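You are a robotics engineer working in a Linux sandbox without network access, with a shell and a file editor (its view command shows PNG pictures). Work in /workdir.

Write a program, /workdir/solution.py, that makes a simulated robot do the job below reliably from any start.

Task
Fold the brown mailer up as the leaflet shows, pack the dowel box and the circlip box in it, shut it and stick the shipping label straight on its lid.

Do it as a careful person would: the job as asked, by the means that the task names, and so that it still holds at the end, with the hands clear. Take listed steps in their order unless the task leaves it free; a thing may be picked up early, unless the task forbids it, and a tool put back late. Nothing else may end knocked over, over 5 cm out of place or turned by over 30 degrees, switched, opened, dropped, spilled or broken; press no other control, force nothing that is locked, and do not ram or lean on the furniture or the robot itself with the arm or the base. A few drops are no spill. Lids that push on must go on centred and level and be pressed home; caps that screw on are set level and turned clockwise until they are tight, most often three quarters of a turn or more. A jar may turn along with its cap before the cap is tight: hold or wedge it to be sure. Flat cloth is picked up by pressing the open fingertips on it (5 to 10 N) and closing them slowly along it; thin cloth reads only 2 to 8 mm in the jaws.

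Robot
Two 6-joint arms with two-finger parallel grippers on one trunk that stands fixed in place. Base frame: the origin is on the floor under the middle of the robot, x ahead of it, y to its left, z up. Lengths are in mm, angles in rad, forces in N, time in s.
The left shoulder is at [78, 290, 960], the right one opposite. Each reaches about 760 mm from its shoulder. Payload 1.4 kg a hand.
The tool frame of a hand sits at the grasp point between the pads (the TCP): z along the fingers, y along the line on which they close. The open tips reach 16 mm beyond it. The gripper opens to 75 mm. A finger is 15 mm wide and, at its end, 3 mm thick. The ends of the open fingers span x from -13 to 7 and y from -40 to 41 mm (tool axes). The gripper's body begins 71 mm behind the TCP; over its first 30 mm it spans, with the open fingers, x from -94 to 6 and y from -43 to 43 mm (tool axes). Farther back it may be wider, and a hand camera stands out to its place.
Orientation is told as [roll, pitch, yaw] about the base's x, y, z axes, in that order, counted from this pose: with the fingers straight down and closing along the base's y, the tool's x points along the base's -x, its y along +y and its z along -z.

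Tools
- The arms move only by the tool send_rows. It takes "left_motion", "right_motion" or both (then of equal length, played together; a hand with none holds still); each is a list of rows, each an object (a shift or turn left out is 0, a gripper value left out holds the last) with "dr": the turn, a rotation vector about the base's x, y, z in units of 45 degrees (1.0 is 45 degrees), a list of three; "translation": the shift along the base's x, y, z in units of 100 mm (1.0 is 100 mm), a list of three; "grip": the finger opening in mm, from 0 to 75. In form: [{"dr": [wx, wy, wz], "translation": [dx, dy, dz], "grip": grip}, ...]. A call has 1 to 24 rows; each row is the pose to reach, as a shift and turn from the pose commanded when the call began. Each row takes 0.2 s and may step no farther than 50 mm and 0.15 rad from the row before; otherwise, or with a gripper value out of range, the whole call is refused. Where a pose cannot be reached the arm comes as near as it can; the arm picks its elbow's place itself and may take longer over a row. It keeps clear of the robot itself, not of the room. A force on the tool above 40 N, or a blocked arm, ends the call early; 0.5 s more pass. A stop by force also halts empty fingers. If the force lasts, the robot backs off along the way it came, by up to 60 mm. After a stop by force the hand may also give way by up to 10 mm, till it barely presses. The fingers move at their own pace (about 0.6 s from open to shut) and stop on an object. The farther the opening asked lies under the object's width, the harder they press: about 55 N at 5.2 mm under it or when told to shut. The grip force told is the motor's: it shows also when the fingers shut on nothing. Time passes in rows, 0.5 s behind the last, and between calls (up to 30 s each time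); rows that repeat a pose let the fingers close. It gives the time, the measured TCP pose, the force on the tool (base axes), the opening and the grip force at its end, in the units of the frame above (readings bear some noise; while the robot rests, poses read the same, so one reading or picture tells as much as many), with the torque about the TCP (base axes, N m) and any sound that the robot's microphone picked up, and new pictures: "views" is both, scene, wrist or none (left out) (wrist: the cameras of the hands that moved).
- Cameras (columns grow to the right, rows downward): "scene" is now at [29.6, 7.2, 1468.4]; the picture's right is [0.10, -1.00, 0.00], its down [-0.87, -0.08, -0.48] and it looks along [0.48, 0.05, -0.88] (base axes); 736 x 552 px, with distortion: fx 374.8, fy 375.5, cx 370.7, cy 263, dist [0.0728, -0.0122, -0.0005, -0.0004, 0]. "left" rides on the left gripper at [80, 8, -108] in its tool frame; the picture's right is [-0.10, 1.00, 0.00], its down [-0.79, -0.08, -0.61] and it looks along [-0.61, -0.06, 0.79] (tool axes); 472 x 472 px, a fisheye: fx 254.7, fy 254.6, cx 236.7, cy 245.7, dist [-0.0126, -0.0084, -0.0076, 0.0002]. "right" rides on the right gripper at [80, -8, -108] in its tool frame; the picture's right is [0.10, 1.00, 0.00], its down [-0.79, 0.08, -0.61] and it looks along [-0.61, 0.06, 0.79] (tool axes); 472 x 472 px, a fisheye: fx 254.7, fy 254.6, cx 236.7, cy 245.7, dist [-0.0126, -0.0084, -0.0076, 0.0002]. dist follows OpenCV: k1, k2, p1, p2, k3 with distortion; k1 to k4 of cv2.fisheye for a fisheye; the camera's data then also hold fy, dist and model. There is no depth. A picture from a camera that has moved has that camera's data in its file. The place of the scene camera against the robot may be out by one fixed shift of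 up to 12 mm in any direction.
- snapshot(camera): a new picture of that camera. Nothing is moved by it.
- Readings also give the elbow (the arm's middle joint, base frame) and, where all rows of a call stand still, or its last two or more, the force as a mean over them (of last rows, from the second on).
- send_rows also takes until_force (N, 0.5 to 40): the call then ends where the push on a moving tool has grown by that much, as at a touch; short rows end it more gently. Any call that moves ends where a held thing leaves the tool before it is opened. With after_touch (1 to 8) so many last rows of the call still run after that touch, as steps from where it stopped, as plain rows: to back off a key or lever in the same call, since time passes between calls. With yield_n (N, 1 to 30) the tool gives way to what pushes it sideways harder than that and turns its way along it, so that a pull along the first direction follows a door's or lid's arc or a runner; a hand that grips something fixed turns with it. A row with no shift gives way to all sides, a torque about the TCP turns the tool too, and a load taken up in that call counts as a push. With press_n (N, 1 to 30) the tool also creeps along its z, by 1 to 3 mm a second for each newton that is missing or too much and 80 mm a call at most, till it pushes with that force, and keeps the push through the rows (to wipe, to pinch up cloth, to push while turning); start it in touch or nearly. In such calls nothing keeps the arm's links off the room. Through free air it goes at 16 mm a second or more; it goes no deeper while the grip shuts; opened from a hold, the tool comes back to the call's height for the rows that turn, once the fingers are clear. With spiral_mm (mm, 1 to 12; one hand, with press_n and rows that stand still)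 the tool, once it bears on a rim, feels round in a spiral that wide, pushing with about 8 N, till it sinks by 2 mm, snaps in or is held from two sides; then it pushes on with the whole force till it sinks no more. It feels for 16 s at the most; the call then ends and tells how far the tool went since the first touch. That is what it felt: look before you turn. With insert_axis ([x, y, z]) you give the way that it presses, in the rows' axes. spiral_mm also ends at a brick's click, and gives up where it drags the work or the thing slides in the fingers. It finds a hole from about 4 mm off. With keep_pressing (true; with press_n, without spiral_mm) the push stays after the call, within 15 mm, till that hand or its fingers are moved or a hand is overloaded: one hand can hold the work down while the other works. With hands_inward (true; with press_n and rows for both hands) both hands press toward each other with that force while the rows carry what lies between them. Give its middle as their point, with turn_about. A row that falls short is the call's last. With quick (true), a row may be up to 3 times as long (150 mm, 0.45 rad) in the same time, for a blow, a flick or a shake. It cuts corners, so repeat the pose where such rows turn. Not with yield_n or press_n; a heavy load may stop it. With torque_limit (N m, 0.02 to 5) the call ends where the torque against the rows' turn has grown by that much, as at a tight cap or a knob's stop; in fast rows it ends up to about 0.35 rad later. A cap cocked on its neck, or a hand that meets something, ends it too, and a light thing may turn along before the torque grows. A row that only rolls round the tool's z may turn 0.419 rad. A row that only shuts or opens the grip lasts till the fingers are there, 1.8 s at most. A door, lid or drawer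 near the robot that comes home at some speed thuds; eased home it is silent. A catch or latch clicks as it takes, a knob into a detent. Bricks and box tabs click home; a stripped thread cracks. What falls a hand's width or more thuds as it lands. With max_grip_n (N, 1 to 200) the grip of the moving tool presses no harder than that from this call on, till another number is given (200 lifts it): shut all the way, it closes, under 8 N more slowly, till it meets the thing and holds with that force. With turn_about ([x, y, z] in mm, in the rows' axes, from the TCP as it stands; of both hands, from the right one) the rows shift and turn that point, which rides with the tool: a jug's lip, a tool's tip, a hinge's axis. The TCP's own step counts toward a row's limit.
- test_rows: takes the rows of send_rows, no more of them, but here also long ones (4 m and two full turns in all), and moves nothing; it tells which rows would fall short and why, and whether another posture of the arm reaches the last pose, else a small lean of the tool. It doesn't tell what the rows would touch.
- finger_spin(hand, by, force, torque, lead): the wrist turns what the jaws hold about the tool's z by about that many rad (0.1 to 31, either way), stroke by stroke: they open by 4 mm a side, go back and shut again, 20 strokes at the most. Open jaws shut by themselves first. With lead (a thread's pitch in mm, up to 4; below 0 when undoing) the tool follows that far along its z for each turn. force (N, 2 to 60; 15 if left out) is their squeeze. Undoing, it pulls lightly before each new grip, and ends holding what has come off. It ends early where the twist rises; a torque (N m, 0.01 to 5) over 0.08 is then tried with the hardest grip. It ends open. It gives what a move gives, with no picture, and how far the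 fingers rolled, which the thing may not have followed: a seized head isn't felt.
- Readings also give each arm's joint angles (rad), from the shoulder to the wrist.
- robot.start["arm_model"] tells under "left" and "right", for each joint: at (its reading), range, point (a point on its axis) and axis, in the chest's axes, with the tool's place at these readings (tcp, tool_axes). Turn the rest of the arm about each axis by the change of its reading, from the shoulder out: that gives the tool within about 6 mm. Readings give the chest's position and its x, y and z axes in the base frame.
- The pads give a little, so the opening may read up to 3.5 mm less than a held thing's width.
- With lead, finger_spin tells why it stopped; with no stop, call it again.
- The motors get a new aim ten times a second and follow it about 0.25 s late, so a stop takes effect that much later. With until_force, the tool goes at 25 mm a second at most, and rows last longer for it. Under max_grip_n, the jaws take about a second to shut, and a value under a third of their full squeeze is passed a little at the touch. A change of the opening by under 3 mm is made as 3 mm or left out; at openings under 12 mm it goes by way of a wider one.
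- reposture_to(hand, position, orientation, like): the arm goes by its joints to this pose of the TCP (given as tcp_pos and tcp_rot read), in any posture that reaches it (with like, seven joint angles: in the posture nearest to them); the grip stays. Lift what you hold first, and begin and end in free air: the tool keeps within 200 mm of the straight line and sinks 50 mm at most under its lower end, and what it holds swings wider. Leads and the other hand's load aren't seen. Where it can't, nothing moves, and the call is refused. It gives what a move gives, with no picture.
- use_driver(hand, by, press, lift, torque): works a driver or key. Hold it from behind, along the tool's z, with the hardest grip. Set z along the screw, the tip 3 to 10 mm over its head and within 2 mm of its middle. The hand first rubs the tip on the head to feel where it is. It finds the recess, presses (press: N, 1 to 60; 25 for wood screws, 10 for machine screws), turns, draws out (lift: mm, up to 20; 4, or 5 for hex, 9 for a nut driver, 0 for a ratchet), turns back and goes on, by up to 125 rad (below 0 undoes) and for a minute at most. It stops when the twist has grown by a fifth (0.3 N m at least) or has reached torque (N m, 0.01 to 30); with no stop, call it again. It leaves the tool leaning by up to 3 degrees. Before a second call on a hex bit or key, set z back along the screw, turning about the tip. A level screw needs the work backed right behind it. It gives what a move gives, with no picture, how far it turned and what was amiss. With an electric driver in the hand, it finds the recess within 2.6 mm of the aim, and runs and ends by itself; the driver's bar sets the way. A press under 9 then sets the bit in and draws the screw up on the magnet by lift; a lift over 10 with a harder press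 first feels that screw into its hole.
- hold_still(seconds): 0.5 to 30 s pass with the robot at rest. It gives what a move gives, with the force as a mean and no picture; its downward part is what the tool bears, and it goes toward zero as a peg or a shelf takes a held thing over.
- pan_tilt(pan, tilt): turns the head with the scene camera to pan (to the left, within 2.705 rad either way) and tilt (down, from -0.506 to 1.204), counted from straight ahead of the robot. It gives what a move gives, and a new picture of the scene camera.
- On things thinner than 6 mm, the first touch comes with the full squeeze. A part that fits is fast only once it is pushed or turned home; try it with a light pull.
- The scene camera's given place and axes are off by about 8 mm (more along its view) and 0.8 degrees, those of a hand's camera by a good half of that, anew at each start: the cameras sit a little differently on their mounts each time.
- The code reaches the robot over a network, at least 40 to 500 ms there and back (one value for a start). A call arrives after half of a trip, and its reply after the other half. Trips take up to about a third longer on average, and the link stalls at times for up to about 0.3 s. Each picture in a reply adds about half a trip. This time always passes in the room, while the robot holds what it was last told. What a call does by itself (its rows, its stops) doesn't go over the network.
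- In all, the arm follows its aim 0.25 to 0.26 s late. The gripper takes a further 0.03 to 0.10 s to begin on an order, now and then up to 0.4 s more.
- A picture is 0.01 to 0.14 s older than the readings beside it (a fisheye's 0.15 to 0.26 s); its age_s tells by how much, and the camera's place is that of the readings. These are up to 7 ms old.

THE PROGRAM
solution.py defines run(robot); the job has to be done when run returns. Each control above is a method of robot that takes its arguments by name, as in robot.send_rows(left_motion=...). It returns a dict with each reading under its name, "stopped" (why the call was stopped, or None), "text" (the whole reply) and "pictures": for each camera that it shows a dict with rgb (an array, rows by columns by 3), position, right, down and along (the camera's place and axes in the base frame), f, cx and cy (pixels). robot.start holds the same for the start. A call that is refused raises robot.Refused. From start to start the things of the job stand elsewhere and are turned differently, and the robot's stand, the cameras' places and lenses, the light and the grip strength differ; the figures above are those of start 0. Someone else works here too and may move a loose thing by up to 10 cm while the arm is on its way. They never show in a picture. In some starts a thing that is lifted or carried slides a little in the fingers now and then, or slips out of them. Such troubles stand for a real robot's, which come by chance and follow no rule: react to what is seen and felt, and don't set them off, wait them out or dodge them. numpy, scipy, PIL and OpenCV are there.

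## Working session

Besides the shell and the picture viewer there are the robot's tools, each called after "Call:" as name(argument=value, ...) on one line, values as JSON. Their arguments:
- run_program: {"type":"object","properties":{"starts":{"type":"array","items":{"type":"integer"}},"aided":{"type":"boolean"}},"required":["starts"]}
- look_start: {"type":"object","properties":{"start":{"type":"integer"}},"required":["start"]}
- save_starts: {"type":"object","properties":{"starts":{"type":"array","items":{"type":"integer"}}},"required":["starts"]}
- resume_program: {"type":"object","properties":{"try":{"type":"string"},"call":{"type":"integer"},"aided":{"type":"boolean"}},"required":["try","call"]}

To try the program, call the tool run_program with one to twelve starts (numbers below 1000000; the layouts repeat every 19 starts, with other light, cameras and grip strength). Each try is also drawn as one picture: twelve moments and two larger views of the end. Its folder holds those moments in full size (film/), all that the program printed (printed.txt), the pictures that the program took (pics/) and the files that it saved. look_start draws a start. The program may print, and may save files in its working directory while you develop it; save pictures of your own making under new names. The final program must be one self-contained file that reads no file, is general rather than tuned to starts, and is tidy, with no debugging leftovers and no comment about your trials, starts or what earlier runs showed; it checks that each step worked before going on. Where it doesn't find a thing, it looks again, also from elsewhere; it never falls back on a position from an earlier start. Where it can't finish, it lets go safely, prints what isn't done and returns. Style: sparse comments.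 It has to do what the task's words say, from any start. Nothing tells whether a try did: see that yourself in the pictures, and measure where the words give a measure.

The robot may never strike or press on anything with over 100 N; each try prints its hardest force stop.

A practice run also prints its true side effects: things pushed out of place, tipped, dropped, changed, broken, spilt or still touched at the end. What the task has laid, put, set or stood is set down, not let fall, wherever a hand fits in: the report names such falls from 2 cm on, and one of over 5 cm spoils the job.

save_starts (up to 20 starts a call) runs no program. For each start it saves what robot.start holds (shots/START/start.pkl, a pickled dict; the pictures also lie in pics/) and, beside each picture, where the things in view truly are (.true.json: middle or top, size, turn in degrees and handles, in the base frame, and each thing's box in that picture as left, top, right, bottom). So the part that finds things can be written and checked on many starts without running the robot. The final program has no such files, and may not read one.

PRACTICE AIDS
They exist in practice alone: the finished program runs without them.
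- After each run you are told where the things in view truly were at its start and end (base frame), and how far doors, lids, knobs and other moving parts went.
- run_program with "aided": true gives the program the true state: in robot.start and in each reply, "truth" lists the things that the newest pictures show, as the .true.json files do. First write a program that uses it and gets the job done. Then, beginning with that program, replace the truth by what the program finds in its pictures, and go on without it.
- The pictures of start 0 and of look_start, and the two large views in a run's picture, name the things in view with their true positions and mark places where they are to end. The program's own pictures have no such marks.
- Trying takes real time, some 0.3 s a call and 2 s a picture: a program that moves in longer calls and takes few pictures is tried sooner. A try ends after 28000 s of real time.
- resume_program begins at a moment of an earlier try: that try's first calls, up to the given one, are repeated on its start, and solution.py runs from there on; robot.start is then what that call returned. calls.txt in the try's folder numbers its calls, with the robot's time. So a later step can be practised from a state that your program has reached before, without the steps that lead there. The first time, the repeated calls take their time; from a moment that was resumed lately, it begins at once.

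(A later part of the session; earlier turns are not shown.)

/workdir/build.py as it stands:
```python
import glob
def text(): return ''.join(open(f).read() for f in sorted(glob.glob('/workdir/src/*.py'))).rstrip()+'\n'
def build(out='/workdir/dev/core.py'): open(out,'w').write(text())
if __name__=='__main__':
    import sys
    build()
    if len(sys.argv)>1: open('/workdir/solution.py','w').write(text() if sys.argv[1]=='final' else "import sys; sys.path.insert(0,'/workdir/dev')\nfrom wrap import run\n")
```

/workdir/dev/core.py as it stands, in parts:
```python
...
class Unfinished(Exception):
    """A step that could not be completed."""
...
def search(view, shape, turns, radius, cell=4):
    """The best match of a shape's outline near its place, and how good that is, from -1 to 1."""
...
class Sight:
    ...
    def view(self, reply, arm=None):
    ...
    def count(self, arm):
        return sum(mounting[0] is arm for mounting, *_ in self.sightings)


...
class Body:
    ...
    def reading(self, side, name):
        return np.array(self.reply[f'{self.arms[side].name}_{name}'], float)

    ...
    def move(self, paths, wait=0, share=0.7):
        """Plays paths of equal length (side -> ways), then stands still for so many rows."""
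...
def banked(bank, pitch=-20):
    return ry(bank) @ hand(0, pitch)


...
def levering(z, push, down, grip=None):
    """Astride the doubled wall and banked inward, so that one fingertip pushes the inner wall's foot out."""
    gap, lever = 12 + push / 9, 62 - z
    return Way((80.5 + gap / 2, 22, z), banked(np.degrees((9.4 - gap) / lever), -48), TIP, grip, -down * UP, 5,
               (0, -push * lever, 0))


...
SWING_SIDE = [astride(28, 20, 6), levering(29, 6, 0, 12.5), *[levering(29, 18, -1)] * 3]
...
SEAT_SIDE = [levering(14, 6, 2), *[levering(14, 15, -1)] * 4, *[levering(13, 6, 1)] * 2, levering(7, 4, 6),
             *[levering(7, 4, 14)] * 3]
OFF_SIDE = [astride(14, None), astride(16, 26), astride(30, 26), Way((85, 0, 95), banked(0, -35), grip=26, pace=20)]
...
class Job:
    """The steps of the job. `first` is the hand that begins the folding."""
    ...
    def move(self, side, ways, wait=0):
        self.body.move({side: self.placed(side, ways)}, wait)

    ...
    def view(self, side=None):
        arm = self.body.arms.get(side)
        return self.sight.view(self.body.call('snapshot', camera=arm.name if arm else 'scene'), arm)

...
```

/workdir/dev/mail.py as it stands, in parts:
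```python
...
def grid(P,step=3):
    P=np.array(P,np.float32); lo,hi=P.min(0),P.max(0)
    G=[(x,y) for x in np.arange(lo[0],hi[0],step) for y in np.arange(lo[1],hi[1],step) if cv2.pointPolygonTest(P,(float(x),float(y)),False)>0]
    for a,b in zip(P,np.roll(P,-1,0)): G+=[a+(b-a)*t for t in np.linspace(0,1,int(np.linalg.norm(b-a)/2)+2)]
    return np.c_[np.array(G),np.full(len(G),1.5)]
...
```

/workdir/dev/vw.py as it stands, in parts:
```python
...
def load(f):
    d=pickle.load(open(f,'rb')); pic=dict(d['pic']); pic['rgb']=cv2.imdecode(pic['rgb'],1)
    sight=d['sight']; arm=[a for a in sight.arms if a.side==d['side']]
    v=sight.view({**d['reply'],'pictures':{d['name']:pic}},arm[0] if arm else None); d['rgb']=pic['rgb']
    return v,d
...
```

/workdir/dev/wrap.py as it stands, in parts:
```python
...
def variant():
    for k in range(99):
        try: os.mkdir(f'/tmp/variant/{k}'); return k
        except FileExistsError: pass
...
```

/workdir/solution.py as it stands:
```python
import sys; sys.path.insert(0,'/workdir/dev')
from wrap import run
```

```bash
cd /workdir && for d in runs/094_start*; do echo "-- $d"; grep -E "seat_side|click" $d/log.txt | cut -c1-170 | sed -e 's/latch_side\/seat_side//' -e 's/the commanded pose.*//' ; done | cut -c1-130 | head -150
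```

```text
-- runs/094_start11
187 first_side/ R[87. 22.  7.] lag[-1.  2.  4.] f[ 1. -1. 19.] g11.4 M372,-24,-84 rwt=70 riw=109
189 first_side/ R[87. 22.  7.] lag[-0.  0.  4.] f[ 1. -2. 21.] g11.4 M370,-23,-84 
191 first_side/ R[87. 22.  7.] lag[-1. -2.  4.] f[ 1. -4. 22.] g12.9 M371,-24,-84 
193 first_side/ R[87. 22.  7.] lag[-1. -2.  4.] f[-1. -4. 23.] g12.6 M371,-24,-84 
196 !! heard: click, click
196 first_side/ R[87. 22.  7.] lag[ 0. -4.  1.] f[ 0. -4. 21.] g12.3 M371,-25,-84 rwt=94 riw=86
197 first_side/ R[85.  0. 95.] lag[ 2. -3. -3.] f[-0.  1. -1.] g26.4 M370,-25,-84 
228 second_side/ L[-87.  22.   7.] lag[ 2. -0.  3.] f[-0. -2. 21.] g12.6 M384,2,-87 liw=108 lwt=70
230 !! heard: click, click
230 second_side/ L[-87.  22.   7.] lag[ 1. -3. -0.] f[ 0. -0. 17.] g12.3 M383,3,-86 liw=88 lwt=93
231 second_side/ L[-85.  -0.  95.] lag[-2. -3. -5.] f[ 1.  2. -1.] g26.4 M383,3,-86 
-- runs/094_start20
-- runs/094_start22
185 !! heard: click, click
185 first_side/ R[87. 22.  7.] lag[-1. -0.  2.] f[-1. -0. 17.] g11.5 M358,-25,-85 riw=91
186 first_side/ R[85.  0. 95.] lag[-1. -3. -2.] f[ 0.  1. -1.] g25.7 M358,-25,-85 rwt=89
217 second_side/ L[-87.  22.   7.] lag[-1. -1.  4.] f[-1. -0. 17.] g12.4 M359,-26,-83 lwt=70 liw=108
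218 !! heard: click, click
219 second_side/ L[-87.  22.   7.] lag[-2. -4.  2.] f[-1.  0. 16.] g12.4 M357,-25,-82 lwt=88 liw=93
220 second_side/ L[-85.  -0.  95.] lag[-1. -3. -1.] f[-0. -0. -1.] g26.4 M357,-25,-82 
-- runs/094_start23
179 !! heard: click, click
179 first_side/ L[-87.  22.   7.] lag[-1.  4.  4.] f[ 0. -0. 18.] g10.7 M317,-131,-104 lwt=80 liw=101
180 first_side/ L[-85.   0.  95.] lag[-3. -2. -6.] f[-1. -2. -1.] g25.8 M316,-131,-104 
211 second_side/ R[87. 22.  7.] lag[-3.  3.  4.] f[-0. -1. 17.] g11.3 M399,1,-91 riw=110 rwt=69
212 !! heard: click, click
213 second_side/ R[87. 22.  7.] lag[-1. -1.  2.] f[-0. -2. 18.] g11.0 M397,0,-93 riw=96 rwt=84
214 second_side/ R[85.  0. 95.] lag[ 2. -4. -6.] f[ 2. -2.  0.] g26.1 M397,-1,-93 
-- runs/094_start24
188 !! heard: click, click
188 first_side/ R[87. 22.  7.] lag[2. 6. 3.] f[-0.  1. 17.] g10.8 M416,-89,-83 riw=100 rwt=81
189 first_side/ R[85.  0. 95.] lag[ 3. -3. -5.] f[ 0. -1. -1.] g25.9 M415,-89,-83 
218 !! heard: click, click | stopped in row 13 (left hand): the held thing left the tool; 
220 second_side/ L[-87.  22.   7.] lag[-1. -3.  1.] f[-2. -2. 19.] g12.4 M413,6,-86 liw=86 lwt=94
221 second_side/ L[-85.   0.  95.] lag[-6. -7. -5.] f[ 1. -0. -1.] g26.6 M412,6,-85 
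-- runs/094_start25
207 first_side/ R[87. 22.  7.] lag[ 1.  1. 16.] f[  5. -15.  32.] g9.9 M361,-24,-84 riw=111 rwt=69
209 first_side/ R[87. 22.  7.] lag[ 1.  3. 16.] f[  7. -13.  31.] g9.9 M362,-24,-83 
210 !! heard: click, click
212 first_side/ R[87. 22.  7.] lag[ 2. -5.  1.] f[ 0. -4. 21.] g10.8 M363,-25,-83 riw=89 rwt=92
213 first_side/ R[85.  0. 95.] lag[ 3. -3. -4.] f[ 1. -1. -0.] g26.0 M363,-25,-83 
245 second_side/ L[-87.  22.   7.] lag[0. 1. 3.] f[-0. -1. 18.] g12.5 M364,-72,-85 liw=109 lwt=69
247 !! heard: click, click
247 second_side/ L[-87.  22.   7.] lag[-1. -2.  1.] f[-1.  0. 16.] g12.3 M362,-70,-84 liw=91 lwt=90
248 second_side/ L[-85.   0.  95.] lag[-3. -2. -4.] f[ 0.  0. -0.] g26.2 M362,-70,-84 
-- runs/094_start27
161 !! heard: click, click
162 first_side/ R[87. 22.  7.] lag[-1. -2.  0.] f[ 0. -1. 20.] g11.4 M344,-25,-85 riw=87 rwt=93
163 first_side/ R[85. -0. 95.] lag[ 1. -4. -3.] f[-0.  0. -1.] g26.5 M344,-25,-85 
193 second_side/ L[-87.  22.   7.] lag[3. 4. 5.] f[-1. -1. 19.] g13.1 M362,-96,-91 lfe=92 lwt=69 liw=107 lbe=92
195 !! heard: click, click
196 second_side/ L[-87.  22.   7.] lag[-1. -1.  3.] f[ 1. -1. 18.] g12.0 M359,-94,-89 lwt=83 liw=97
197 second_side/ L[-85.   0.  95.] lag[-3. -2. -5.] f[ 0.  0. -1.] g26.1 M359,-94,-89 
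-- runs/094_start29
187 !! heard: click, click | stopped in row 13 (right hand): the held thing left the tool; 
188 first_side/ R[87. 22.  7.] lag[-2.  1.  1.] f[-0.  0. 17.] g12.2 M355,-7,-86 riw=94 rwt=86
189 first_side/ R[85.  0. 95.] lag[ 1. -7. -7.] f[-2.  1. -1.] g26.0 M354,-7,-86 
220 second_side/ L[-87.  22.   7.] lag[4. 0. 2.] f[ 1. -1. 19.] g12.8 M377,-43,-87 liw=108 lwt=70
222 !! heard: click, click
222 second_side/ L[-87.  22.   7.] lag[ 0. -4.  0.] f[ 0. -1. 18.] g12.2 M374,-41,-86 liw=92 lwt=88
223 second_side/ L[-85.   0.  95.] lag[-0. -4. -7.] f[-1.  0. -1.] g26.0 M373,-41,-85 
-- runs/094_start31
184 !! heard: click, click | stopped in row 12 (right hand): the held thing left the tool; 
186 first_side/ R[87. 22.  7.] lag[2. 0. 1.] f[ 0. -1. 20.] g12.7 M354,-30,-86 riw=86 rwt=94
187 first_side/ R[85.  0. 95.] lag[ 7. -2. -6.] f[ 0. -1.  0.] g25.7 M354,-31,-86 
218 !! heard: click, click
218 second_side/ L[-87.  22.   7.] lag[ 0. -0.  1.] f[ 2.  0. 16.] g13.6 M376,-84,-89 liw=100 lwt=80
219 second_side/ L[-85.   0.  95.] lag[-3. -3. -4.] f[2. 1. 0.] g26.4 M376,-84,-89 
-- runs/094_start33
191 first_side/ R[87. 22.  7.] lag[2. 3. 4.] f[-0. -0. 19.] g12.9 M361,-23,-84 riw=109 rwt=70
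193 first_side/ R[87. 22.  7.] lag[2. 2. 4.] f[-0. -1. 21.] g13.1 M360,-23,-85 
195 first_side/ R[87. 22.  7.] lag[ 4. -1.  3.] f[ 1. -5. 25.] g13.1 M359,-24,-85 
197 first_side/ R[87. 22.  7.] lag[ 4. -1.  3.] f[ 1. -5. 24.] g12.9 M359,-24,-85 
199 first_side/ R[87. 22.  7.] lag[ 5. -2.  3.] f[ 1. -4. 23.] g13.1 M359,-25,-85 
200 first_side/ R[85.  0. 95.] lag[ 6. -5. -6.] f[-0.  2. -2.] g26.0 M359,-25,-85 riw=67 rwt=48 row=52
-- runs/094_start34
170 first_side/ L[-87.  22.   7.] lag[ 1. -1.  3.] f[ 1. -3. 24.] g13.4 M363,95,-89 lwt=70 liw=109
172 first_side/ L[-87.  22.   7.] lag[-1. -4.  3.] f[-2. -6. 25.] g10.9 M361,95,-88 
175 first_side/ L[-87.  22.   7.] lag[-0. -3.  3.] f[-1. -2. 24.] g12.6 M361,95,-89 
177 first_side/ L[-87.  22.   7.] lag[-0. -4.  3.] f[-1. -4. 23.] g12.3 M361,95,-88 
179 first_side/ L[-87.  22.   7.] lag[-1. -5.  3.] f[-3. -4. 25.] g11.5 M362,96,-89 
180 first_side/ L[-85.   0.  95.] lag[-0. -4. -1.] f[-0. -1. -1.] g26.6 M360,96,-89 low=52 lwt=49 liw=67
189 !! heard: click, click
190 first_side/ L[-87.  22.   7.] lag[-3. -4.  1.] f[ 1. -3. 19.] g12.3 M362,97,-90 lwt=88
191 first_side/ L[-85.   0.  95.] lag[-1. -2. -3.] f[-0. -0. -1.] g26.3 M362,97,-90 
222 !! heard: click, click
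222 second_side/ R[87. 22.  7.] lag[-2. -4.  0.] f[-1. -1. 20.] g13.7 M386,3,-92 riw=86 rwt=95
223 second_side/ R[85.  0. 95.] lag[ 3. -1. -4.] f[-0. -1. -2.] g25.5 M386,3,-92 
-- runs/094_start36
```

```bash
cd /workdir && cat dev/foot.py; for s in 33 34 11; do echo == $s; python - $s <<'E'
import sys,pickle,numpy as np
sys.path.insert(0,'dev')
def short(n): return ''.join(w[0] for w in n.split()[2:]) if n.count(' ')>2 else 'lid'
def stream(f):
    with open(f,'rb') as h:
        while True:
            try: yield pickle.load(h)
            except EOFError: return
s=sys.argv[1]; a,b,c={'33':(188,200,'r'),'34':(167,191,'l'),'11':(185,197,'r')}[s]
for n,k,r in stream(f'runs/094_start{s}/replies.pkl'):
    if a<=n<=b and k=='send_rows':
        A={short(t['name']):t['now'] for t in r.get('truth',[]) if 'now' in t}
        o,t,i=[np.radians(A[c+x]) for x in('ow','wt','iw')]
        x=88+61.5*np.cos(o)+6.5*np.cos(o+t)+62.5*np.cos(o+t+i); z=1.5+61.5*np.sin(o)+6.5*np.sin(o+t)+62.5*np.sin(o+t+i)
        h='right' if c=='r' else 'left'
        print(n,'t%.1f'%r['time_s'],[A[c+x] for x in('ow','wt','iw','fe','be')],A['fw'],A['bw'],'foot %.2f %.2f'%(x,z),'gap',r[h+'_finger_gap'],r[h+'_grip_force'],r['stopped'])
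E
done
```

```text
import sys,pickle,numpy as np
def short(n): return ''.join(w[0] for w in n.split()[2:]) if n.count(' ')>2 else 'lid'
def stream(f):
    with open(f,'rb') as h:
        while True:
            try: yield pickle.load(h)
            except EOFError: return
for run in sys.argv[1:]:
  print(run); last={}
  for n,c,r in stream(f'/workdir/runs/{run}/replies.pkl'):
    if c in('send_rows','hold_still'):
        A={short(t['name']):t['now'] for t in r.get('truth',[]) if 'now' in t}
        for s,h in(('r','right'),('l','left')):
            if all(s+k in A for k in('ow','wt','iw')):
                a=np.radians(np.cumsum([A[s+k] for k in('ow','wt','iw')])); L=np.array([61.5,6.5,62.5])
                x,z=88+L@np.cos(a),1.5+L@np.sin(a)
                if x>72 and z<6 and x<90 and (abs(x-last.get(s,(0,0))[0])>.05 or abs(z-last.get(s,(0,0))[1])>.05):
                    last[s]=x,z
                    print(' ',n,s,'ow %.1f wt %.1f iw %.1f foot %.2f %.2f'%(A[s+'ow'],A[s+'wt'],A[s+'iw'],x,z),'gap',r[h+'_finger_gap'],'F',r[h+'_grip_force'],'fz',r[h+'_force'][2],' '.join(f'{k}={A[k]}' for k in('fw','bw') if k in A),'CLICK' if 'click' in r['text'] else '')
== 33
188 t417.3 [90.2, 97.5, 55.4, 91.0, 89.7] 88.4 91.3 foot 53.07 6.39 gap 29.0 1.0 None
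189 t420.1 [90.4, 62.5, 117.2, 90.0, 90.0] 88.4 91.2 foot 81.89 3.46 gap 9.7 51.1 stopped in row 9 (right hand): the held thing left the tool; the commanded pose is now the measured one
190 t425.5 [90.0, 69.2, 110.7, 89.5, 89.5] 88.3 91.4 foot 81.81 2.81 gap 12.9 2.2 None
191 t428.4 [89.9, 70.1, 109.4, 89.5, 89.5] 88.3 91.4 foot 81.34 2.73 gap 12.9 2.0 None
192 t433.9 [90.0, 69.1, 110.9, 89.5, 89.5] 88.3 91.4 foot 81.93 2.82 gap 13.3 4.4 None
193 t437.9 [89.9, 70.0, 109.8, 89.5, 89.5] 88.3 91.4 foot 81.68 2.73 gap 13.1 2.5 None
194 t444.1 [90.2, 68.0, 112.0, 89.7, 89.7] 88.3 91.4 foot 81.97 2.91 gap 13.8 8.3 None
195 t449.3 [90.0, 70.0, 110.0, 89.5, 89.5] 88.3 91.4 foot 81.89 2.72 gap 13.1 4.6 None
196 t454.8 [90.0, 68.9, 111.1, 89.6, 89.6] 88.3 91.4 foot 81.94 2.84 gap 13.3 6.3 None
197 t458.8 [89.9, 70.3, 109.8, 89.5, 89.5] 88.3 91.4 foot 81.99 2.70 gap 12.9 4.4 None
198 t464.8 [90.2, 67.6, 112.4, 89.7, 89.7] 88.3 91.4 foot 81.99 2.96 gap 13.8 8.3 None
199 t470.0 [90.0, 70.0, 110.0, 89.5, 89.5] 88.3 91.4 foot 81.89 2.72 gap 13.1 4.9 None
== 34
167 t375.7 [89.0, 93.4, 57.9, 89.6, 89.4] 89.1 91.3 foot 51.61 8.43 gap 29.7 1.7 None
== 11
185 t415.1 [89.9, 69.6, 109.3, 89.5, 89.5] 88.5 91.4 foot 80.71 2.79 gap 13.2 1.6 stopped in row 17 (right hand): the held thing left the tool; the commanded pose is now the measured one
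186 t420.5 [90.0, 69.4, 110.2, 89.5, 89.5] 88.5 91.4 foot 81.48 2.79 gap 11.4 1.4 None
187 t422.7 [89.9, 70.3, 109.0, 89.5, 89.5] 88.5 91.4 foot 81.12 2.71 gap 11.4 2.8 None
188 t428.1 [90.0, 69.6, 110.4, 89.5, 89.5] 88.5 91.4 foot 81.91 2.77 gap 11.4 3.8 None
189 t432.1 [89.9, 70.5, 108.8, 89.5, 89.5] 88.5 91.4 foot 81.11 2.69 gap 11.4 2.6 None
190 t438.7 [90.1, 67.5, 112.5, 89.6, 89.6] 88.4 91.3 foot 81.99 2.98 gap 12.9 2.5 None
191 t443.9 [89.8, 71.1, 107.9, 89.5, 89.5] 88.4 91.4 foot 80.76 2.64 gap 12.9 1.6 None
192 t449.4 [90.0, 69.5, 110.3, 89.5, 89.5] 88.4 91.4 foot 81.69 2.78 gap 12.6 1.6 None
193 t453.4 [89.8, 71.1, 107.9, 89.5, 89.5] 88.4 91.4 foot 80.76 2.64 gap 12.6 1.1 None
194 t459.7 [90.3, 72.9, 107.3, 89.8, 89.8] 88.2 91.3 foot 82.00 2.38 gap 12.9 3.9 None
195 t461.7 [90.4, 74.5, 105.4, 90.0, 89.9] 88.2 91.1 foot 81.62 2.19 gap 12.3 1.0 stopped in row 6 (right hand): the held thing left the tool; the commanded pose is now the measured one
196 t466.1 [89.6, 94.1, 86.3, 89.5, 89.5] 88.2 91.2 foot 81.94 0.08 gap 12.3 0.4 NoneTraceback (most recent call last):
  File "<stdin>", line 16, in <module>
KeyError: 'bw'
Traceback (most recent call last):
  File "<stdin>", line 16, in <module>
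KeyError: 'fw'
Traceback (most recent call last):
  File "<stdin>", line 16, in <module>
KeyError: 'fw'
```

```bash
cd /workdir && python dev/foot.py $(ls runs | grep -E '^09[1-4]') > /tmp/foot.txt; python - <<'E'
import re,numpy as np
rows=[]
for l in open('/tmp/foot.txt'):
    m=re.search(r'(\w) ow (\S+) wt (\S+) iw (\S+) foot (\S+) (\S+) gap (\S+) F (\S+) fz (\S+)',l)
    if m: rows.append([float(x) for x in m.groups()[1:]])
R=np.array(rows); print(len(R))
import matplotlib; matplotlib.use('Agg'); import matplotlib.pyplot as plt
plt.figure(figsize=(12,7)); plt.scatter(R[:,3],R[:,4],c=R[:,7],s=14,cmap='jet'); plt.colorbar(); plt.xlim(79.5,83); plt.ylim(-.5,4); plt.grid(); plt.savefig('/tmp/a.png')
E
```

```text
298Traceback (most recent call last):
  File "<stdin>", line 7, in <module>
ModuleNotFoundError: No module named 'matplotlib'
```

View /tmp/a.png

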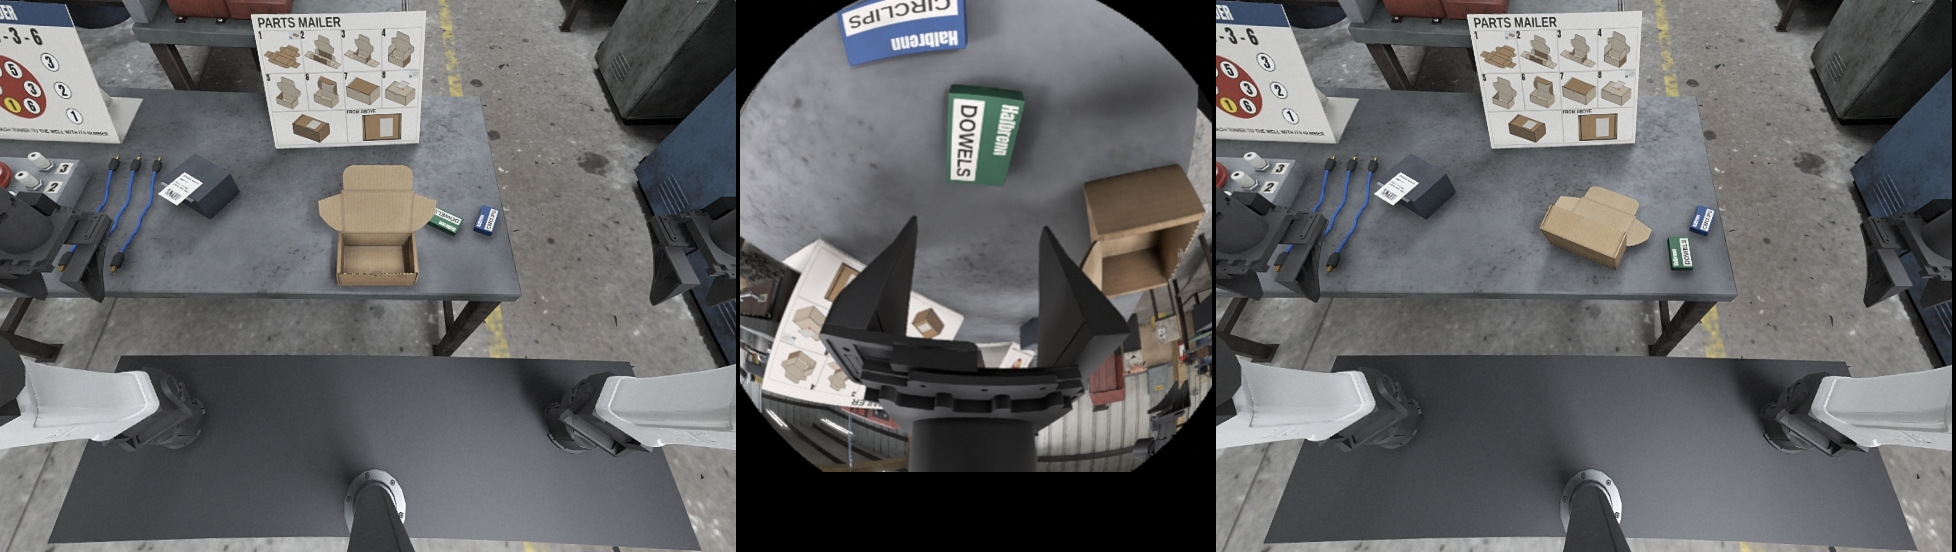

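```bash
cd /workdir && python - <<'E'
import re,numpy as np
rows=[]
for l in open('/tmp/foot.txt'):
    m=re.search(r'(\w) ow (\S+) wt (\S+) iw (\S+) foot (\S+) (\S+) gap (\S+) F (\S+) fz (\S+)',l)
    if m: rows.append([float(x) for x in m.groups()[1:]])
R=np.array(rows)
xs=np.arange(80,82.8,.1)
print('z\\x  '+' '.join('%2d'%round((x*10)%100) for x in xs))
for z in np.r_[np.arange(3.6,2.0,-.1),np.arange(2.0,-.5,-.4)]:
    dz=.1 if z>2.05 else .4
    print('%4.1f '%z+' '.join('%2s'%(n or '.') for n in [int(((R[:,3]>=x)&(R[:,3]<x+.1)&(R[:,4]<=z)&(R[:,4]>z-dz)).sum()) for x in xs]))
E
```

```text
z\x   0  1  2  3  4  5  6  7  8  9 10 11 12 13 14 15 16 17 18 19 20 21 22 23 24 25 26 27
 3.6  .  .  .  .  .  .  .  .  .  .  .  .  .  .  .  .  .  .  .  .  .  .  .  .  .  .  .  .
 3.5  .  .  .  .  .  .  .  .  .  .  .  .  .  .  .  .  .  .  1  1  .  .  .  .  .  .  .  .
 3.4  .  .  .  .  .  .  .  .  .  .  .  .  .  .  .  .  .  .  .  .  .  .  .  .  .  .  .  .
 3.3  .  .  .  .  .  .  .  .  .  .  .  .  .  .  .  .  .  .  1  1  .  .  .  .  .  .  .  .
 3.2  .  .  .  .  .  .  .  .  .  .  .  .  .  .  .  .  .  .  1  .  .  .  .  .  .  .  .  .
 3.1  .  .  .  .  .  .  .  .  .  .  .  .  .  .  .  .  .  .  .  2  .  .  .  .  .  .  .  .
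 3.0  .  .  .  .  .  .  .  .  .  .  .  .  .  .  .  1  .  .  .  6  .  .  .  .  .  .  .  .
 2.9  2  2  1  1  .  .  .  1  .  .  .  .  .  1  .  1  .  .  1  5  1  .  .  .  .  .  .  .
 2.8  1  1  2  .  .  1  1  1  .  .  .  1  .  1  1  .  2  .  2  4  1  .  .  .  .  .  .  .
 2.7  .  .  .  .  .  .  1  4  .  .  .  1  .  .  .  .  .  .  1  1  .  .  .  .  .  .  .  .
 2.6  .  .  .  .  .  .  .  .  .  .  .  .  .  .  .  .  .  .  .  1  .  .  .  .  .  .  .  .
 2.5  .  .  .  .  .  .  .  .  .  .  .  .  .  .  .  .  .  .  .  1  .  .  .  .  .  .  .  .
 2.4  .  .  .  .  .  1  .  .  .  .  .  .  .  .  .  .  .  .  .  1  1  .  .  .  .  .  .  .
 2.3  .  .  .  .  .  .  .  .  .  .  .  .  .  .  1  .  .  .  .  .  .  .  .  .  .  .  .  .
 2.2  .  .  .  .  .  .  .  .  1  .  .  1  .  .  .  .  1  .  .  1  .  .  .  .  .  .  .  .
 2.1  .  .  .  .  .  .  .  .  .  .  .  .  .  .  .  .  1  .  .  1  .  .  .  .  .  .  .  .
 2.0  .  .  .  .  .  .  .  6  3  2  .  .  .  .  1  .  1  .  2 10  2  .  .  .  .  .  .  .
 1.6  .  .  .  .  .  .  6 12  2  .  .  .  .  .  2  .  .  1  2  2  4  .  .  .  .  .  .  .
 1.2  .  .  .  .  .  .  2 12  7  1  .  .  .  .  .  .  .  .  1  4  .  .  .  .  .  .  .  .
 0.8  .  .  .  .  .  .  . 21 17  .  .  .  .  .  .  .  .  .  1  6  3  .  .  .  .  .  .  .
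 0.4  .  .  .  .  .  .  . 28 25  .  .  .  .  .  .  .  .  .  .  7  3  .  .  .  .  .  .  .
 0.0  .  .  .  .  .  .  .  .  .  .  .  .  .  .  .  .  .  .  .  2  1  .  .  .  .  .  .  .
-0.4  .  .  .  .  .  .  .  .  .  .  .  .  .  .  .  .  .  .  .  .  .  .  .  .  .  .  .  .
```

```bash
cd /workdir && cat > /tmp/p1.py <<'E'
def foot(c='r'):
    a=np.radians(np.cumsum([S.A[c+k] for k in('ow','wt','iw')])); L=np.array([61.5,6.5,62.5])
    return 'foot %.2f %.2f ow %.1f wt %.1f fw %.1f bw %.1f'%(88+L@np.cos(a),1.5+L@np.sin(a),S.A[c+'ow'],S.A[c+'wt'],S.A['fw'],S.A['bw'])
def seat_side(self,side):
    clicks=self.body.clicks
    self.move(side,SWING_SIDE+SEAT_SIDE); log(foot())
    for c in (1,-1): self.view(c)
    self.view()
    for down in (18,22,26,30):
        try: self.move(side,[levering(7,5,down)],wait=2)
        except Stopped: log('stopped')
        log(down,foot())
        if self.body.clicks>clicks: break
    self.move(side,OFF_SIDE)
    raise Unfinished('test')
Job.seat_side=seat_side
E
echo '{"patch":"/tmp/p1.py"}' > dev/cfg.json; python build.py dev
```

```text
(no output)
```

Call:
resume_program(try="094_start33", call=191, aided=true)

```text
start 33: the program ran to its end; ended at 442 s after 11 calls; force stops 0; side effects: mb mailer lid is still touched; mb mailer left dust is still touched; picture: runs/095_start33/film.png
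truly, at the start (base frame, mm): brown mailer middle [361.0, 82.0, 741.0], turned -99.0 degrees; dowel box middle [506.0, -224.0, 748.0], turned 76.0 degrees; brown mailer inside top [365.0, 82.0, 743.0], turned -99.0 degrees; circlip box middle [394.0, -245.0, 749.0], turned 63.0 degrees; shipping label middle [527.0, 322.0, 815.0], turned -109.0 degrees; brown mailer right inner wall middle [331.0, -101.0, 741.0], turned to 0.0 degrees (shut 90.0, open 0.0); brown mailer right wall top middle [336.0, -68.0, 741.0], turned to 0.0 degrees (shut 90.0, open 0.0); brown mailer front wall middle [278.0, 96.0, 741.0], turned to 0.0 degrees (shut 90.0, open 0.0); brown mailer left front ear middle [297.0, 203.0, 741.0], turned to -0.0 degrees (shut 90.0, open 0.0); brown mailer right outer wall middle [342.0, -35.0, 741.0], turned to -0.0 degrees (shut 90.0, open 0.0); brown mailer left outer wall middle [380.0, 200.0, 741.0], turned to -0.0 degrees (shut 90.0, open 0.0); brown mailer right back ear middle [426.0, -38.0, 741.0], turned to 0.0 degrees (shut 90.0, open 0.0); brown mailer right front ear middle [262.0, -11.0, 741.0], turned to -0.0 degrees (shut 90.0, open 0.0); brown mailer left wall top middle [386.0, 233.0, 741.0], turned to 0.0 degrees (shut 90.0, open 0.0); brown mailer back wall middle [445.0, 69.0, 741.0], turned to -0.0 degrees (shut 90.0, open 0.0); brown mailer left back ear middle [461.0, 176.0, 741.0], turned to 0.0 degrees (shut 90.0, open 0.0)
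truly, at the end (base frame, mm): brown mailer middle [360.0, -23.0, 742.0], turned -85.0 degrees; dowel box middle [582.0, -216.0, 748.0], turned 0.0 degrees; brown mailer inside top [364.0, -23.0, 743.0], turned -85.0 degrees; circlip box middle [460.0, -336.0, 749.0], turned 0.0 degrees; shipping label middle [527.0, 322.0, 815.0], turned -109.0 degrees; brown mailer left lid wing middle [426.0, 83.0, 850.0], turned to -0.4 degrees (shut 90.0, open 0.0); brown mailer right inner wall middle [369.0, -120.0, 805.0], turned to 63.0 degrees (shut 90.0, open 0.0); brown mailer right wall top middle [372.0, -149.0, 793.0], turned to 47.9 degrees (shut 90.0, open 0.0); brown mailer lid middle [435.0, -16.0, 850.0], turned to -26.6 degrees (shut 90.0, open 0.0); brown mailer right front ear middle [337.0, -111.0, 771.0], turned to 89.5 degrees (shut 90.0, open 0.0); brown mailer right outer wall middle [370.0, -130.0, 765.0], turned to 51.2 degrees (shut 90.0, open 0.0); brown mailer right lid wing middle [445.0, -115.0, 850.0], turned to -1.3 degrees (shut 90.0, open 0.0); brown mailer tuck flap middle [468.0, -13.0, 922.0], turned to 0.2 degrees (shut 90.0, open 0.0); brown mailer left back ear middle [382.0, 65.0, 770.0], turned to 87.5 degrees (shut 90.0, open 0.0); brown mailer front wall middle [306.0, -28.0, 772.0], turned to 88.3 degrees (shut 90.0, open 0.0); brown mailer back wall middle [413.0, -18.0, 772.0], turned to 91.5 degrees (shut 90.0, open 0.0)
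truly, parts that move: brown mailer right inner wall turns from 90 (shut) to 0 (open) degrees: 0 at the start, -1 to 117.2 on the way, 63 at the end; brown mailer right wall top turns from 90 (shut) to 0 (open) degrees: 0 at the start, 0 to 97.5 on the way, 47.9 at the end; brown mailer front wall turns from 90 (shut) to 0 (open) degrees: 0 at the start, 0 to 160 on the way, 88.3 at the end; brown mailer left front ear turns from 90 (shut) to 0 (open) degrees: -0 at the start, -74.8 to 155.6 on the way, 89.2 at the end; brown mailer right outer wall turns from 90 (shut) to 0 (open) degrees: -0 at the start, -0 to 90.4 on the way, 51.2 at the end; brown mailer left outer wall turns from 90 (shut) to 0 (open) degrees: -0 at the start, -0 to 0.9 on the way, 0.2 at the end; brown mailer right back ear turns from 90 (shut) to 0 (open) degrees: 0 at the start, -28.2 to 135.6 on the way, 89.5 at the end; brown mailer right front ear turns from 90 (shut) to 0 (open) degrees: -0 at the start, -74.8 to 158.8 on the way, 89.5 at the end
FAILED 6 one side test call 199
```

```bash
cd /workdir; tail -22 runs/095_start33/log.txt | cut -c1-200; python dev/vw.py /tmp/a.png 1.5 095_start33/v192r 095_start33/v193l 095_start33/v194s:280,130,560,380
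```

```text
180 first_side/raise_side/pinch R[172. -10.  38.] lag[-6.  0.  2.] f[-2.  1.  0.] g2.1 M359,-25,-85 riw=12 rwt=22 row=20 bw=89 lid=-24
181 first_side/raise_side R[ 83. -10.  91.] lag[ 1. -2. -4.] f[ 5.  0. -4.] g2.1 M357,-25,-85 riw=-1 rwt=7 row=90 rbe=90 lid=-26
182 first_side/raise_side R[185. -10. 128.] lag[-0.  3.  2.] f[-0. -0.  1.] g61.6 M357,-25,-85 riw=4 rwt=10 row=44 bw=92
183   fit card [357. -24. -85.] share 0.99 err -0.0,1.0,-0.1 bw=93(92) lid=-31(-28) [1]
184 first_side/latch_side/renew_hold L[-37.  54.  62.] lag[-2. -2. -5.] f[ 0.  1. 11.] g2.3 M357,-25,-85 
186 first_side/latch_side/roll_side R[ 42. -10.  66.] lag[ 7. -1. -2.] f[ 2. -0.  4.] g55.2 M357,-25,-85 riw=21 rwt=70 row=90
187 first_side/latch_side/roll_side R[46.  2. 40.] lag[-0. -2.  5.] f[ 0. -1.  2.] g48.1 M357,-25,-85 riw=45
188 first_side/latch_side/roll_side R[66. 20. 26.] lag[-0. -2.  2.] f[ 0. -1.  2.] g29.0 M357,-25,-85 riw=55 rwt=98
189 !! stopped in row 9 (right hand): the held thing left the tool; the commanded pose is now the measured one
190 -- live from here
191 first_side/latch_side R[87. 22.  7.] lag[2. 3. 4.] f[-0. -0. 19.] g12.9 M361,-23,-84 riw=109 rwt=70
191 foot 81.34 2.73 ow 89.9 wt 70.1 fw 88.3 bw 91.4
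195 first_side/latch_side R[87. 22.  7.] lag[4. 0. 1.] f[ 0. -1. 24.] g13.1 M361,-23,-84 
195 18 foot 81.42 2.64 ow 89.9 wt 70.9 fw 88.3 bw 91.4
196 first_side/latch_side R[87. 22.  7.] lag[ 4. -2. -1.] f[-0. -1. 26.] g13.1 M361,-23,-84 
196 22 foot 81.42 2.63 ow 89.9 wt 71.0 fw 88.3 bw 91.4
197 first_side/latch_side R[87. 22.  7.] lag[ 4. -2. -1.] f[-0. -1. 27.] g13.1 M361,-23,-84 
197 26 foot 81.42 2.62 ow 89.9 wt 71.1 fw 88.3 bw 91.4
198 first_side/latch_side R[87. 22.  7.] lag[ 4. -2. -1.] f[ 0. -1. 26.] g13.1 M361,-23,-84 
198 30 foot 81.42 2.62 ow 89.9 wt 71.1 fw 88.3 bw 91.4
199 first_side/latch_side R[85.  0. 95.] lag[ 5. -4. -7.] f[ 1.  0. -1.] g25.8 M360,-23,-85 
199 FAILED test
```

View /tmp/a.png

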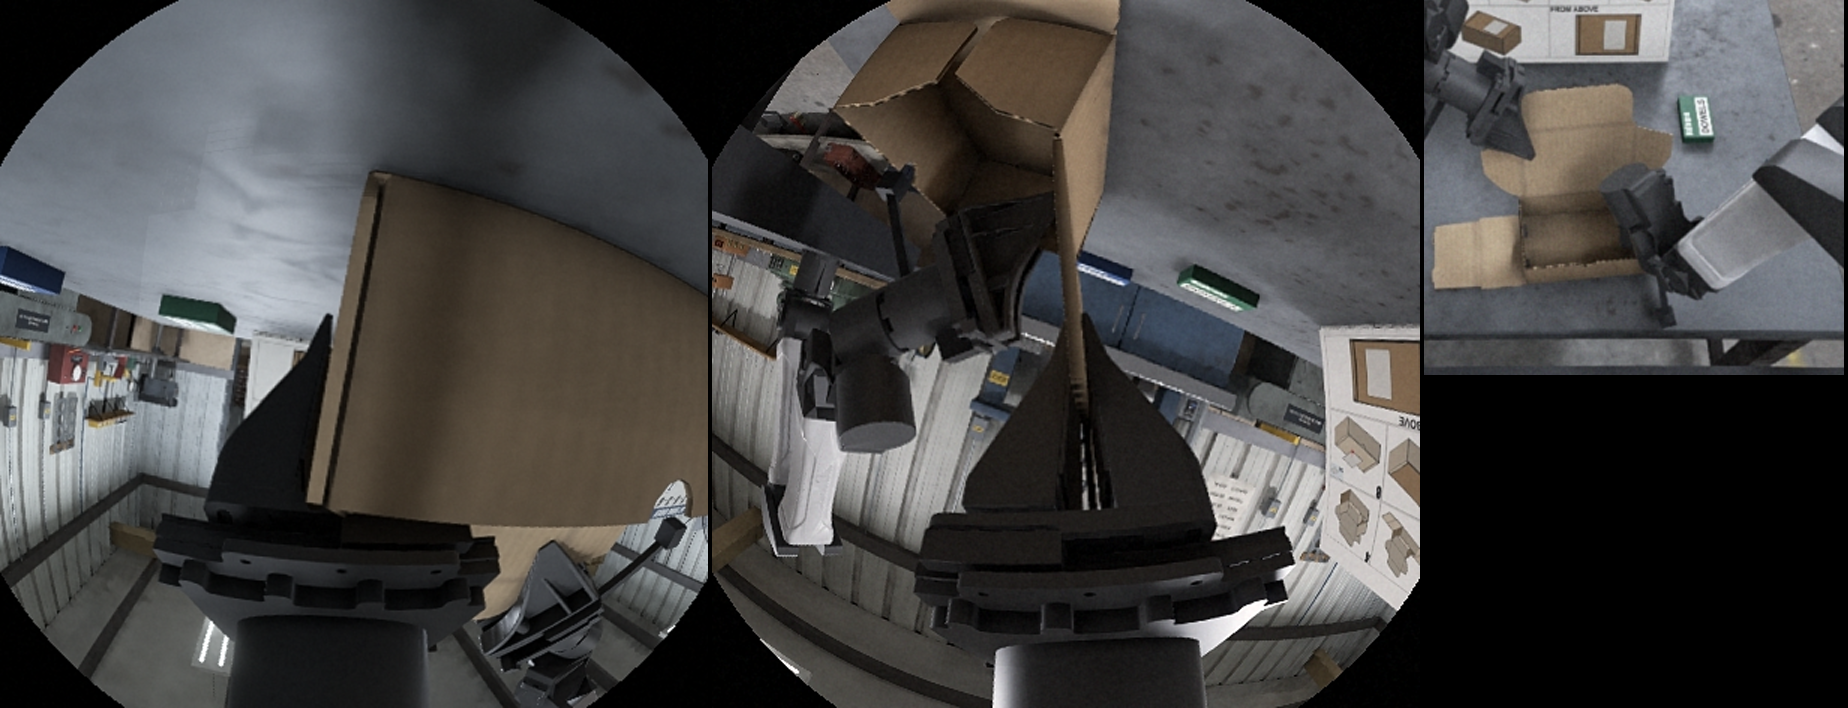

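```bash
cd /workdir && rm -rf /tmp/variant; mkdir /tmp/variant; cat > /tmp/p1.py <<'E'
def foot(c='r'):
    a=np.radians(np.cumsum([S.A[c+k] for k in('ow','wt','iw')])); L=np.array([61.5,6.5,62.5])
    return 'foot %.2f %.2f ow %.1f wt %.1f fw %.1f bw %.1f'%(88+L@np.cos(a),1.5+L@np.sin(a),S.A[c+'ow'],S.A[c+'wt'],S.A['fw'],S.A['bw'])
def lv(z,push,down,fx=0,fy=0,grip=None,dx=0,dy=0):
    gap, lever = 12 + max(push,0) / 9, 62 - z
    return Way((80.5 + gap / 2+dx, 22+dy, z), banked(np.degrees((9.4 - gap) / lever), -48), TIP, grip, (fx,fy,-down), 5,(0, -push * lever, 0))
V={
 0:[lv(7,4,14,fy=8),lv(7,4,14,fy=-8),lv(7,4,14,fy=8),lv(7,4,14,fy=-8)],
 1:[lv(7,4,14,fx=5),lv(7,4,14,fx=-5),lv(7,4,14,fx=8),lv(7,4,14,fx=-8)],
 2:[lv(7,15,14),lv(7,25,14),lv(7,35,14),lv(7,10,14),lv(7,0,14),lv(7,-10,14)],
 3:[lv(7,4,14,grip=0),lv(7,4,14,grip=0),lv(7,4,14,grip=12.5),lv(7,4,14,grip=16),lv(7,4,14,grip=0),lv(7,4,14,grip=9)],
 4:[lv(13,6,0),lv(14,25,-1),lv(11,25,2),lv(9,25,6),lv(7,25,14),lv(7,10,14)],
 5:[lv(13,6,0),lv(14,25,-1),lv(11,12,1),lv(9,12,2),lv(9,8,2),lv(9,4,2),lv(9,0,2),lv(9,-4,2)],
}
def seat_side(self,side):
    clicks=self.body.clicks; k=variant()
    self.move(side,SWING_SIDE+SEAT_SIDE); log('V',k,foot())
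    for way in V[k]:
        try: self.move(side,[way],wait=2)
        except Stopped: log('stopped')
        log('   ',foot(),'F',self.body.reading(side,'grip_force'))
        if self.body.clicks>clicks: break
    S.dry=1
    raise Unfinished('test')
Job.seat_side=seat_side
E
```

```text
(no output)
```

Call:
resume_program(try="094_start33", call=191, aided=true)

```text
start 33: the program ran to its end; ended at 443 s after 3 calls; force stops 0; side effects: mb mailer lid is still touched; mb mailer flap is still touched; mb mailer left dust is still touched; mb mailer right side is still touched; mb mailer right roll is still touched; picture: runs/096_start33/film.png
truly, at the start (base frame, mm): brown mailer middle [361.0, 82.0, 741.0], turned -99.0 degrees; dowel box middle [506.0, -224.0, 748.0], turned 76.0 degrees; brown mailer inside top [365.0, 82.0, 743.0], turned -99.0 degrees; circlip box middle [394.0, -245.0, 749.0], turned 63.0 degrees; shipping label middle [527.0, 322.0, 815.0], turned -109.0 degrees; brown mailer right inner wall middle [331.0, -101.0, 741.0], turned to 0.0 degrees (shut 90.0, open 0.0); brown mailer right wall top middle [336.0, -68.0, 741.0], turned to 0.0 degrees (shut 90.0, open 0.0); brown mailer front wall middle [278.0, 96.0, 741.0], turned to 0.0 degrees (shut 90.0, open 0.0); brown mailer left front ear middle [297.0, 203.0, 741.0], turned to -0.0 degrees (shut 90.0, open 0.0); brown mailer right outer wall middle [342.0, -35.0, 741.0], turned to -0.0 degrees (shut 90.0, open 0.0); brown mailer left outer wall middle [380.0, 200.0, 741.0], turned to -0.0 degrees (shut 90.0, open 0.0); brown mailer right back ear middle [426.0, -38.0, 741.0], turned to 0.0 degrees (shut 90.0, open 0.0); brown mailer right front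 ear middle [262.0, -11.0, 741.0], turned to -0.0 degrees (shut 90.0, open 0.0); brown mailer left wall top middle [386.0, 233.0, 741.0], turned to 0.0 degrees (shut 90.0, open 0.0); brown mailer back wall middle [445.0, 69.0, 741.0], turned to -0.0 degrees (shut 90.0, open 0.0); brown mailer left back ear middle [461.0, 176.0, 741.0], turned to 0.0 degrees (shut 90.0, open 0.0)
truly, at the end (base frame, mm): brown mailer middle [361.0, -23.0, 741.0], turned -85.0 degrees; dowel box middle [582.0, -216.0, 748.0], turned 0.0 degrees; brown mailer inside top [365.0, -23.0, 743.0], turned -85.0 degrees; circlip box middle [460.0, -336.0, 749.0], turned 0.0 degrees; shipping label middle [527.0, 322.0, 815.0], turned -109.0 degrees; brown mailer right inner wall middle [369.0, -104.0, 772.0], turned to 86.7 degrees (shut 90.0, open 0.0); brown mailer right outer wall middle [370.0, -111.0, 772.0], turned to 90.4 degrees (shut 90.0, open 0.0); brown mailer left lid wing middle [431.0, 84.0, 851.0], turned to -0.4 degrees (shut 90.0, open 0.0); brown mailer right front ear middle [338.0, -110.0, 771.0], turned to 90.0 degrees (shut 90.0, open 0.0); brown mailer lid middle [440.0, -15.0, 850.0], turned to -19.5 degrees (shut 90.0, open 0.0); brown mailer tuck flap middle [472.0, -12.0, 923.0], turned to 0.2 degrees (shut 90.0, open 0.0); brown mailer back wall middle [417.0, -18.0, 772.0], turned to 85.9 degrees (shut 90.0, open 0.0); brown mailer front wall middle [307.0, -28.0, 772.0], turned to 88.4 degrees (shut 90.0, open 0.0); brown mailer right lid wing middle [450.0, -114.0, 851.0], turned to -1.3 degrees (shut 90.0, open 0.0); brown mailer left back ear middle [385.0, 66.0, 772.0], turned to 87.5 degrees (shut 90.0, open 0.0); brown mailer left front ear middle [322.0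, 59.0, 771.0], turned to 89.2 degrees (shut 90.0, open 0.0)
truly, parts that move: brown mailer right inner wall turns from 90 (shut) to 0 (open) degrees: 0 at the start, 0 to 109.4 on the way, 86.7 at the end; brown mailer right wall top turns from 90 (shut) to 0 (open) degrees: 0 at the start, 0 to 93.7 on the way, 93.7 at the end; brown mailer front wall turns from 90 (shut) to 0 (open) degrees: 0 at the start, 0 to 88.4 on the way, 88.4 at the end; brown mailer left front ear turns from 90 (shut) to 0 (open) degrees: -0 at the start, -0 to 89.2 on the way, 89.2 at the end; brown mailer right outer wall turns from 90 (shut) to 0 (open) degrees: -0 at the start, -0 to 90.4 on the way, 90.4 at the end; brown mailer left outer wall turns from 90 (shut) to 0 (open) degrees: -0 at the start, -0 to -0 on the way, -0 at the end; brown mailer right back ear turns from 90 (shut) to 0 (open) degrees: 0 at the start, 0 to 0 on the way, 0 at the end; brown mailer right front ear turns from 90 (shut) to 0 (open) degrees: -0 at the start, -0 to 90 on the way, 90 at the end
FAILED 6 one side test call 194
```

```bash
cd /workdir; sed -n '/ V /,$p' runs/096_start33/log.txt | cut -c1-150 | sed 's/first_side.latch_side//'
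```

```text
191 V 0 foot 81.34 2.73 ow 89.9 wt 70.1 fw 88.3 bw 91.4
192  R[87. 22.  7.] lag[3. 6. 6.] f[ 1. -7. 20.] g13.1 M361,-23,-84 
192     foot 81.43 2.66 ow 89.9 wt 70.7 fw 88.3 bw 91.4 F 2.8
193 !! heard: click, click | stopped in row 18 (right hand): the held thing left the tool; the commanded pose is now the measured one
194  R[87. 22.  7.] lag[ 0. -8. -4.] f[ 1.  2. 24.] g12.7 M361,-23,-85 riw=87 rwt=94 bw=86 lid=-20
194     foot 81.96 0.04 ow 90.4 wt 93.7 fw 88.4 bw 85.9 F 1.2
194 FAILED test
```

Call:
resume_program(try="094_start33", call=191, aided=true)

```text
start 33: the program ran to its end; ended at 452 s after 6 calls; force stops 0; side effects: mb mailer lid is still touched; mb mailer left dust is still touched; mb mailer right side is still touched; mb mailer right roll is still touched; picture: runs/097_start33/film.png
truly, at the start (base frame, mm): brown mailer middle [361.0, 82.0, 741.0], turned -99.0 degrees; dowel box middle [506.0, -224.0, 748.0], turned 76.0 degrees; brown mailer inside top [365.0, 82.0, 743.0], turned -99.0 degrees; circlip box middle [394.0, -245.0, 749.0], turned 63.0 degrees; shipping label middle [527.0, 322.0, 815.0], turned -109.0 degrees; brown mailer right inner wall middle [331.0, -101.0, 741.0], turned to 0.0 degrees (shut 90.0, open 0.0); brown mailer right wall top middle [336.0, -68.0, 741.0], turned to 0.0 degrees (shut 90.0, open 0.0); brown mailer front wall middle [278.0, 96.0, 741.0], turned to 0.0 degrees (shut 90.0, open 0.0); brown mailer left front ear middle [297.0, 203.0, 741.0], turned to -0.0 degrees (shut 90.0, open 0.0); brown mailer right outer wall middle [342.0, -35.0, 741.0], turned to -0.0 degrees (shut 90.0, open 0.0); brown mailer left outer wall middle [380.0, 200.0, 741.0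], turned to -0.0 degrees (shut 90.0, open 0.0); brown mailer right back ear middle [426.0, -38.0, 741.0], turned to 0.0 degrees (shut 90.0, open 0.0); brown mailer right front ear middle [262.0, -11.0, 741.0], turned to -0.0 degrees (shut 90.0, open 0.0); brown mailer left wall top middle [386.0, 233.0, 741.0], turned to 0.0 degrees (shut 90.0, open 0.0); brown mailer back wall middle [445.0, 69.0, 741.0], turned to -0.0 degrees (shut 90.0, open 0.0); brown mailer left back ear middle [461.0, 176.0, 741.0], turned to 0.0 degrees (shut 90.0, open 0.0)
truly, at the end (base frame, mm): brown mailer middle [361.0, -24.0, 741.0], turned -84.0 degrees; dowel box middle [582.0, -216.0, 748.0], turned 0.0 degrees; brown mailer inside top [365.0, -23.0, 743.0], turned -84.0 degrees; circlip box middle [460.0, -336.0, 749.0], turned 0.0 degrees; shipping label middle [527.0, 322.0, 815.0], turned -109.0 degrees; brown mailer right outer wall middle [369.0, -112.0, 772.0], turned to 89.8 degrees (shut 90.0, open 0.0); brown mailer right inner wall middle [369.0, -105.0, 775.0], turned to 107.7 degrees (shut 90.0, open 0.0); brown mailer left lid wing middle [425.0, 82.0, 850.0], turned to -0.4 degrees (shut 90.0, open 0.0); brown mailer right wall top middle [369.0, -109.0, 804.0], turned to 71.3 degrees (shut 90.0, open 0.0); brown mailer right front ear middle [338.0, -112.0, 771.0], turned to 89.5 degrees (shut 90.0, open 0.0); brown mailer lid middle [435.0, -17.0, 850.0], turned to -25.8 degrees (shut 90.0, open 0.0); brown mailer tuck flap middle [467.0, -14.0, 922.0], turned to 0.2 degrees (shut 90.0, open 0.0); brown mailer back wall middle [414.0, -19.0, 772.0], turned to 91.4 degrees (shut 90.0, open 0.0); brown mailer right lid wing middle [445.0, -116.0, 850.0], turned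 to -1.2 degrees (shut 90.0, open 0.0); brown mailer front wall middle [306.0, -29.0, 772.0], turned to 88.3 degrees (shut 90.0, open 0.0); brown mailer left back ear middle [382.0, 65.0, 770.0], turned to 87.5 degrees (shut 90.0, open 0.0)
truly, parts that move: brown mailer right inner wall turns from 90 (shut) to 0 (open) degrees: 0 at the start, 0 to 109.7 on the way, 107.7 at the end; brown mailer right wall top turns from 90 (shut) to 0 (open) degrees: 0 at the start, 0 to 71.3 on the way, 71.3 at the end; brown mailer front wall turns from 90 (shut) to 0 (open) degrees: 0 at the start, 0 to 88.3 on the way, 88.3 at the end; brown mailer left front ear turns from 90 (shut) to 0 (open) degrees: -0 at the start, -0 to -0 on the way, -0 at the end; brown mailer right outer wall turns from 90 (shut) to 0 (open) degrees: -0 at the start, -0 to 89.9 on the way, 89.8 at the end; brown mailer left outer wall turns from 90 (shut) to 0 (open) degrees: -0 at the start, -0 to -0 on the way, -0 at the end; brown mailer right back ear turns from 90 (shut) to 0 (open) degrees: 0 at the start, 0 to 0 on the way, 0 at the end; brown mailer right front ear turns from 90 (shut) to 0 (open) degrees: -0 at the start, -0 to 89.5 on the way, 89.5 at the end
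FAILED 6 one side test call 197
```

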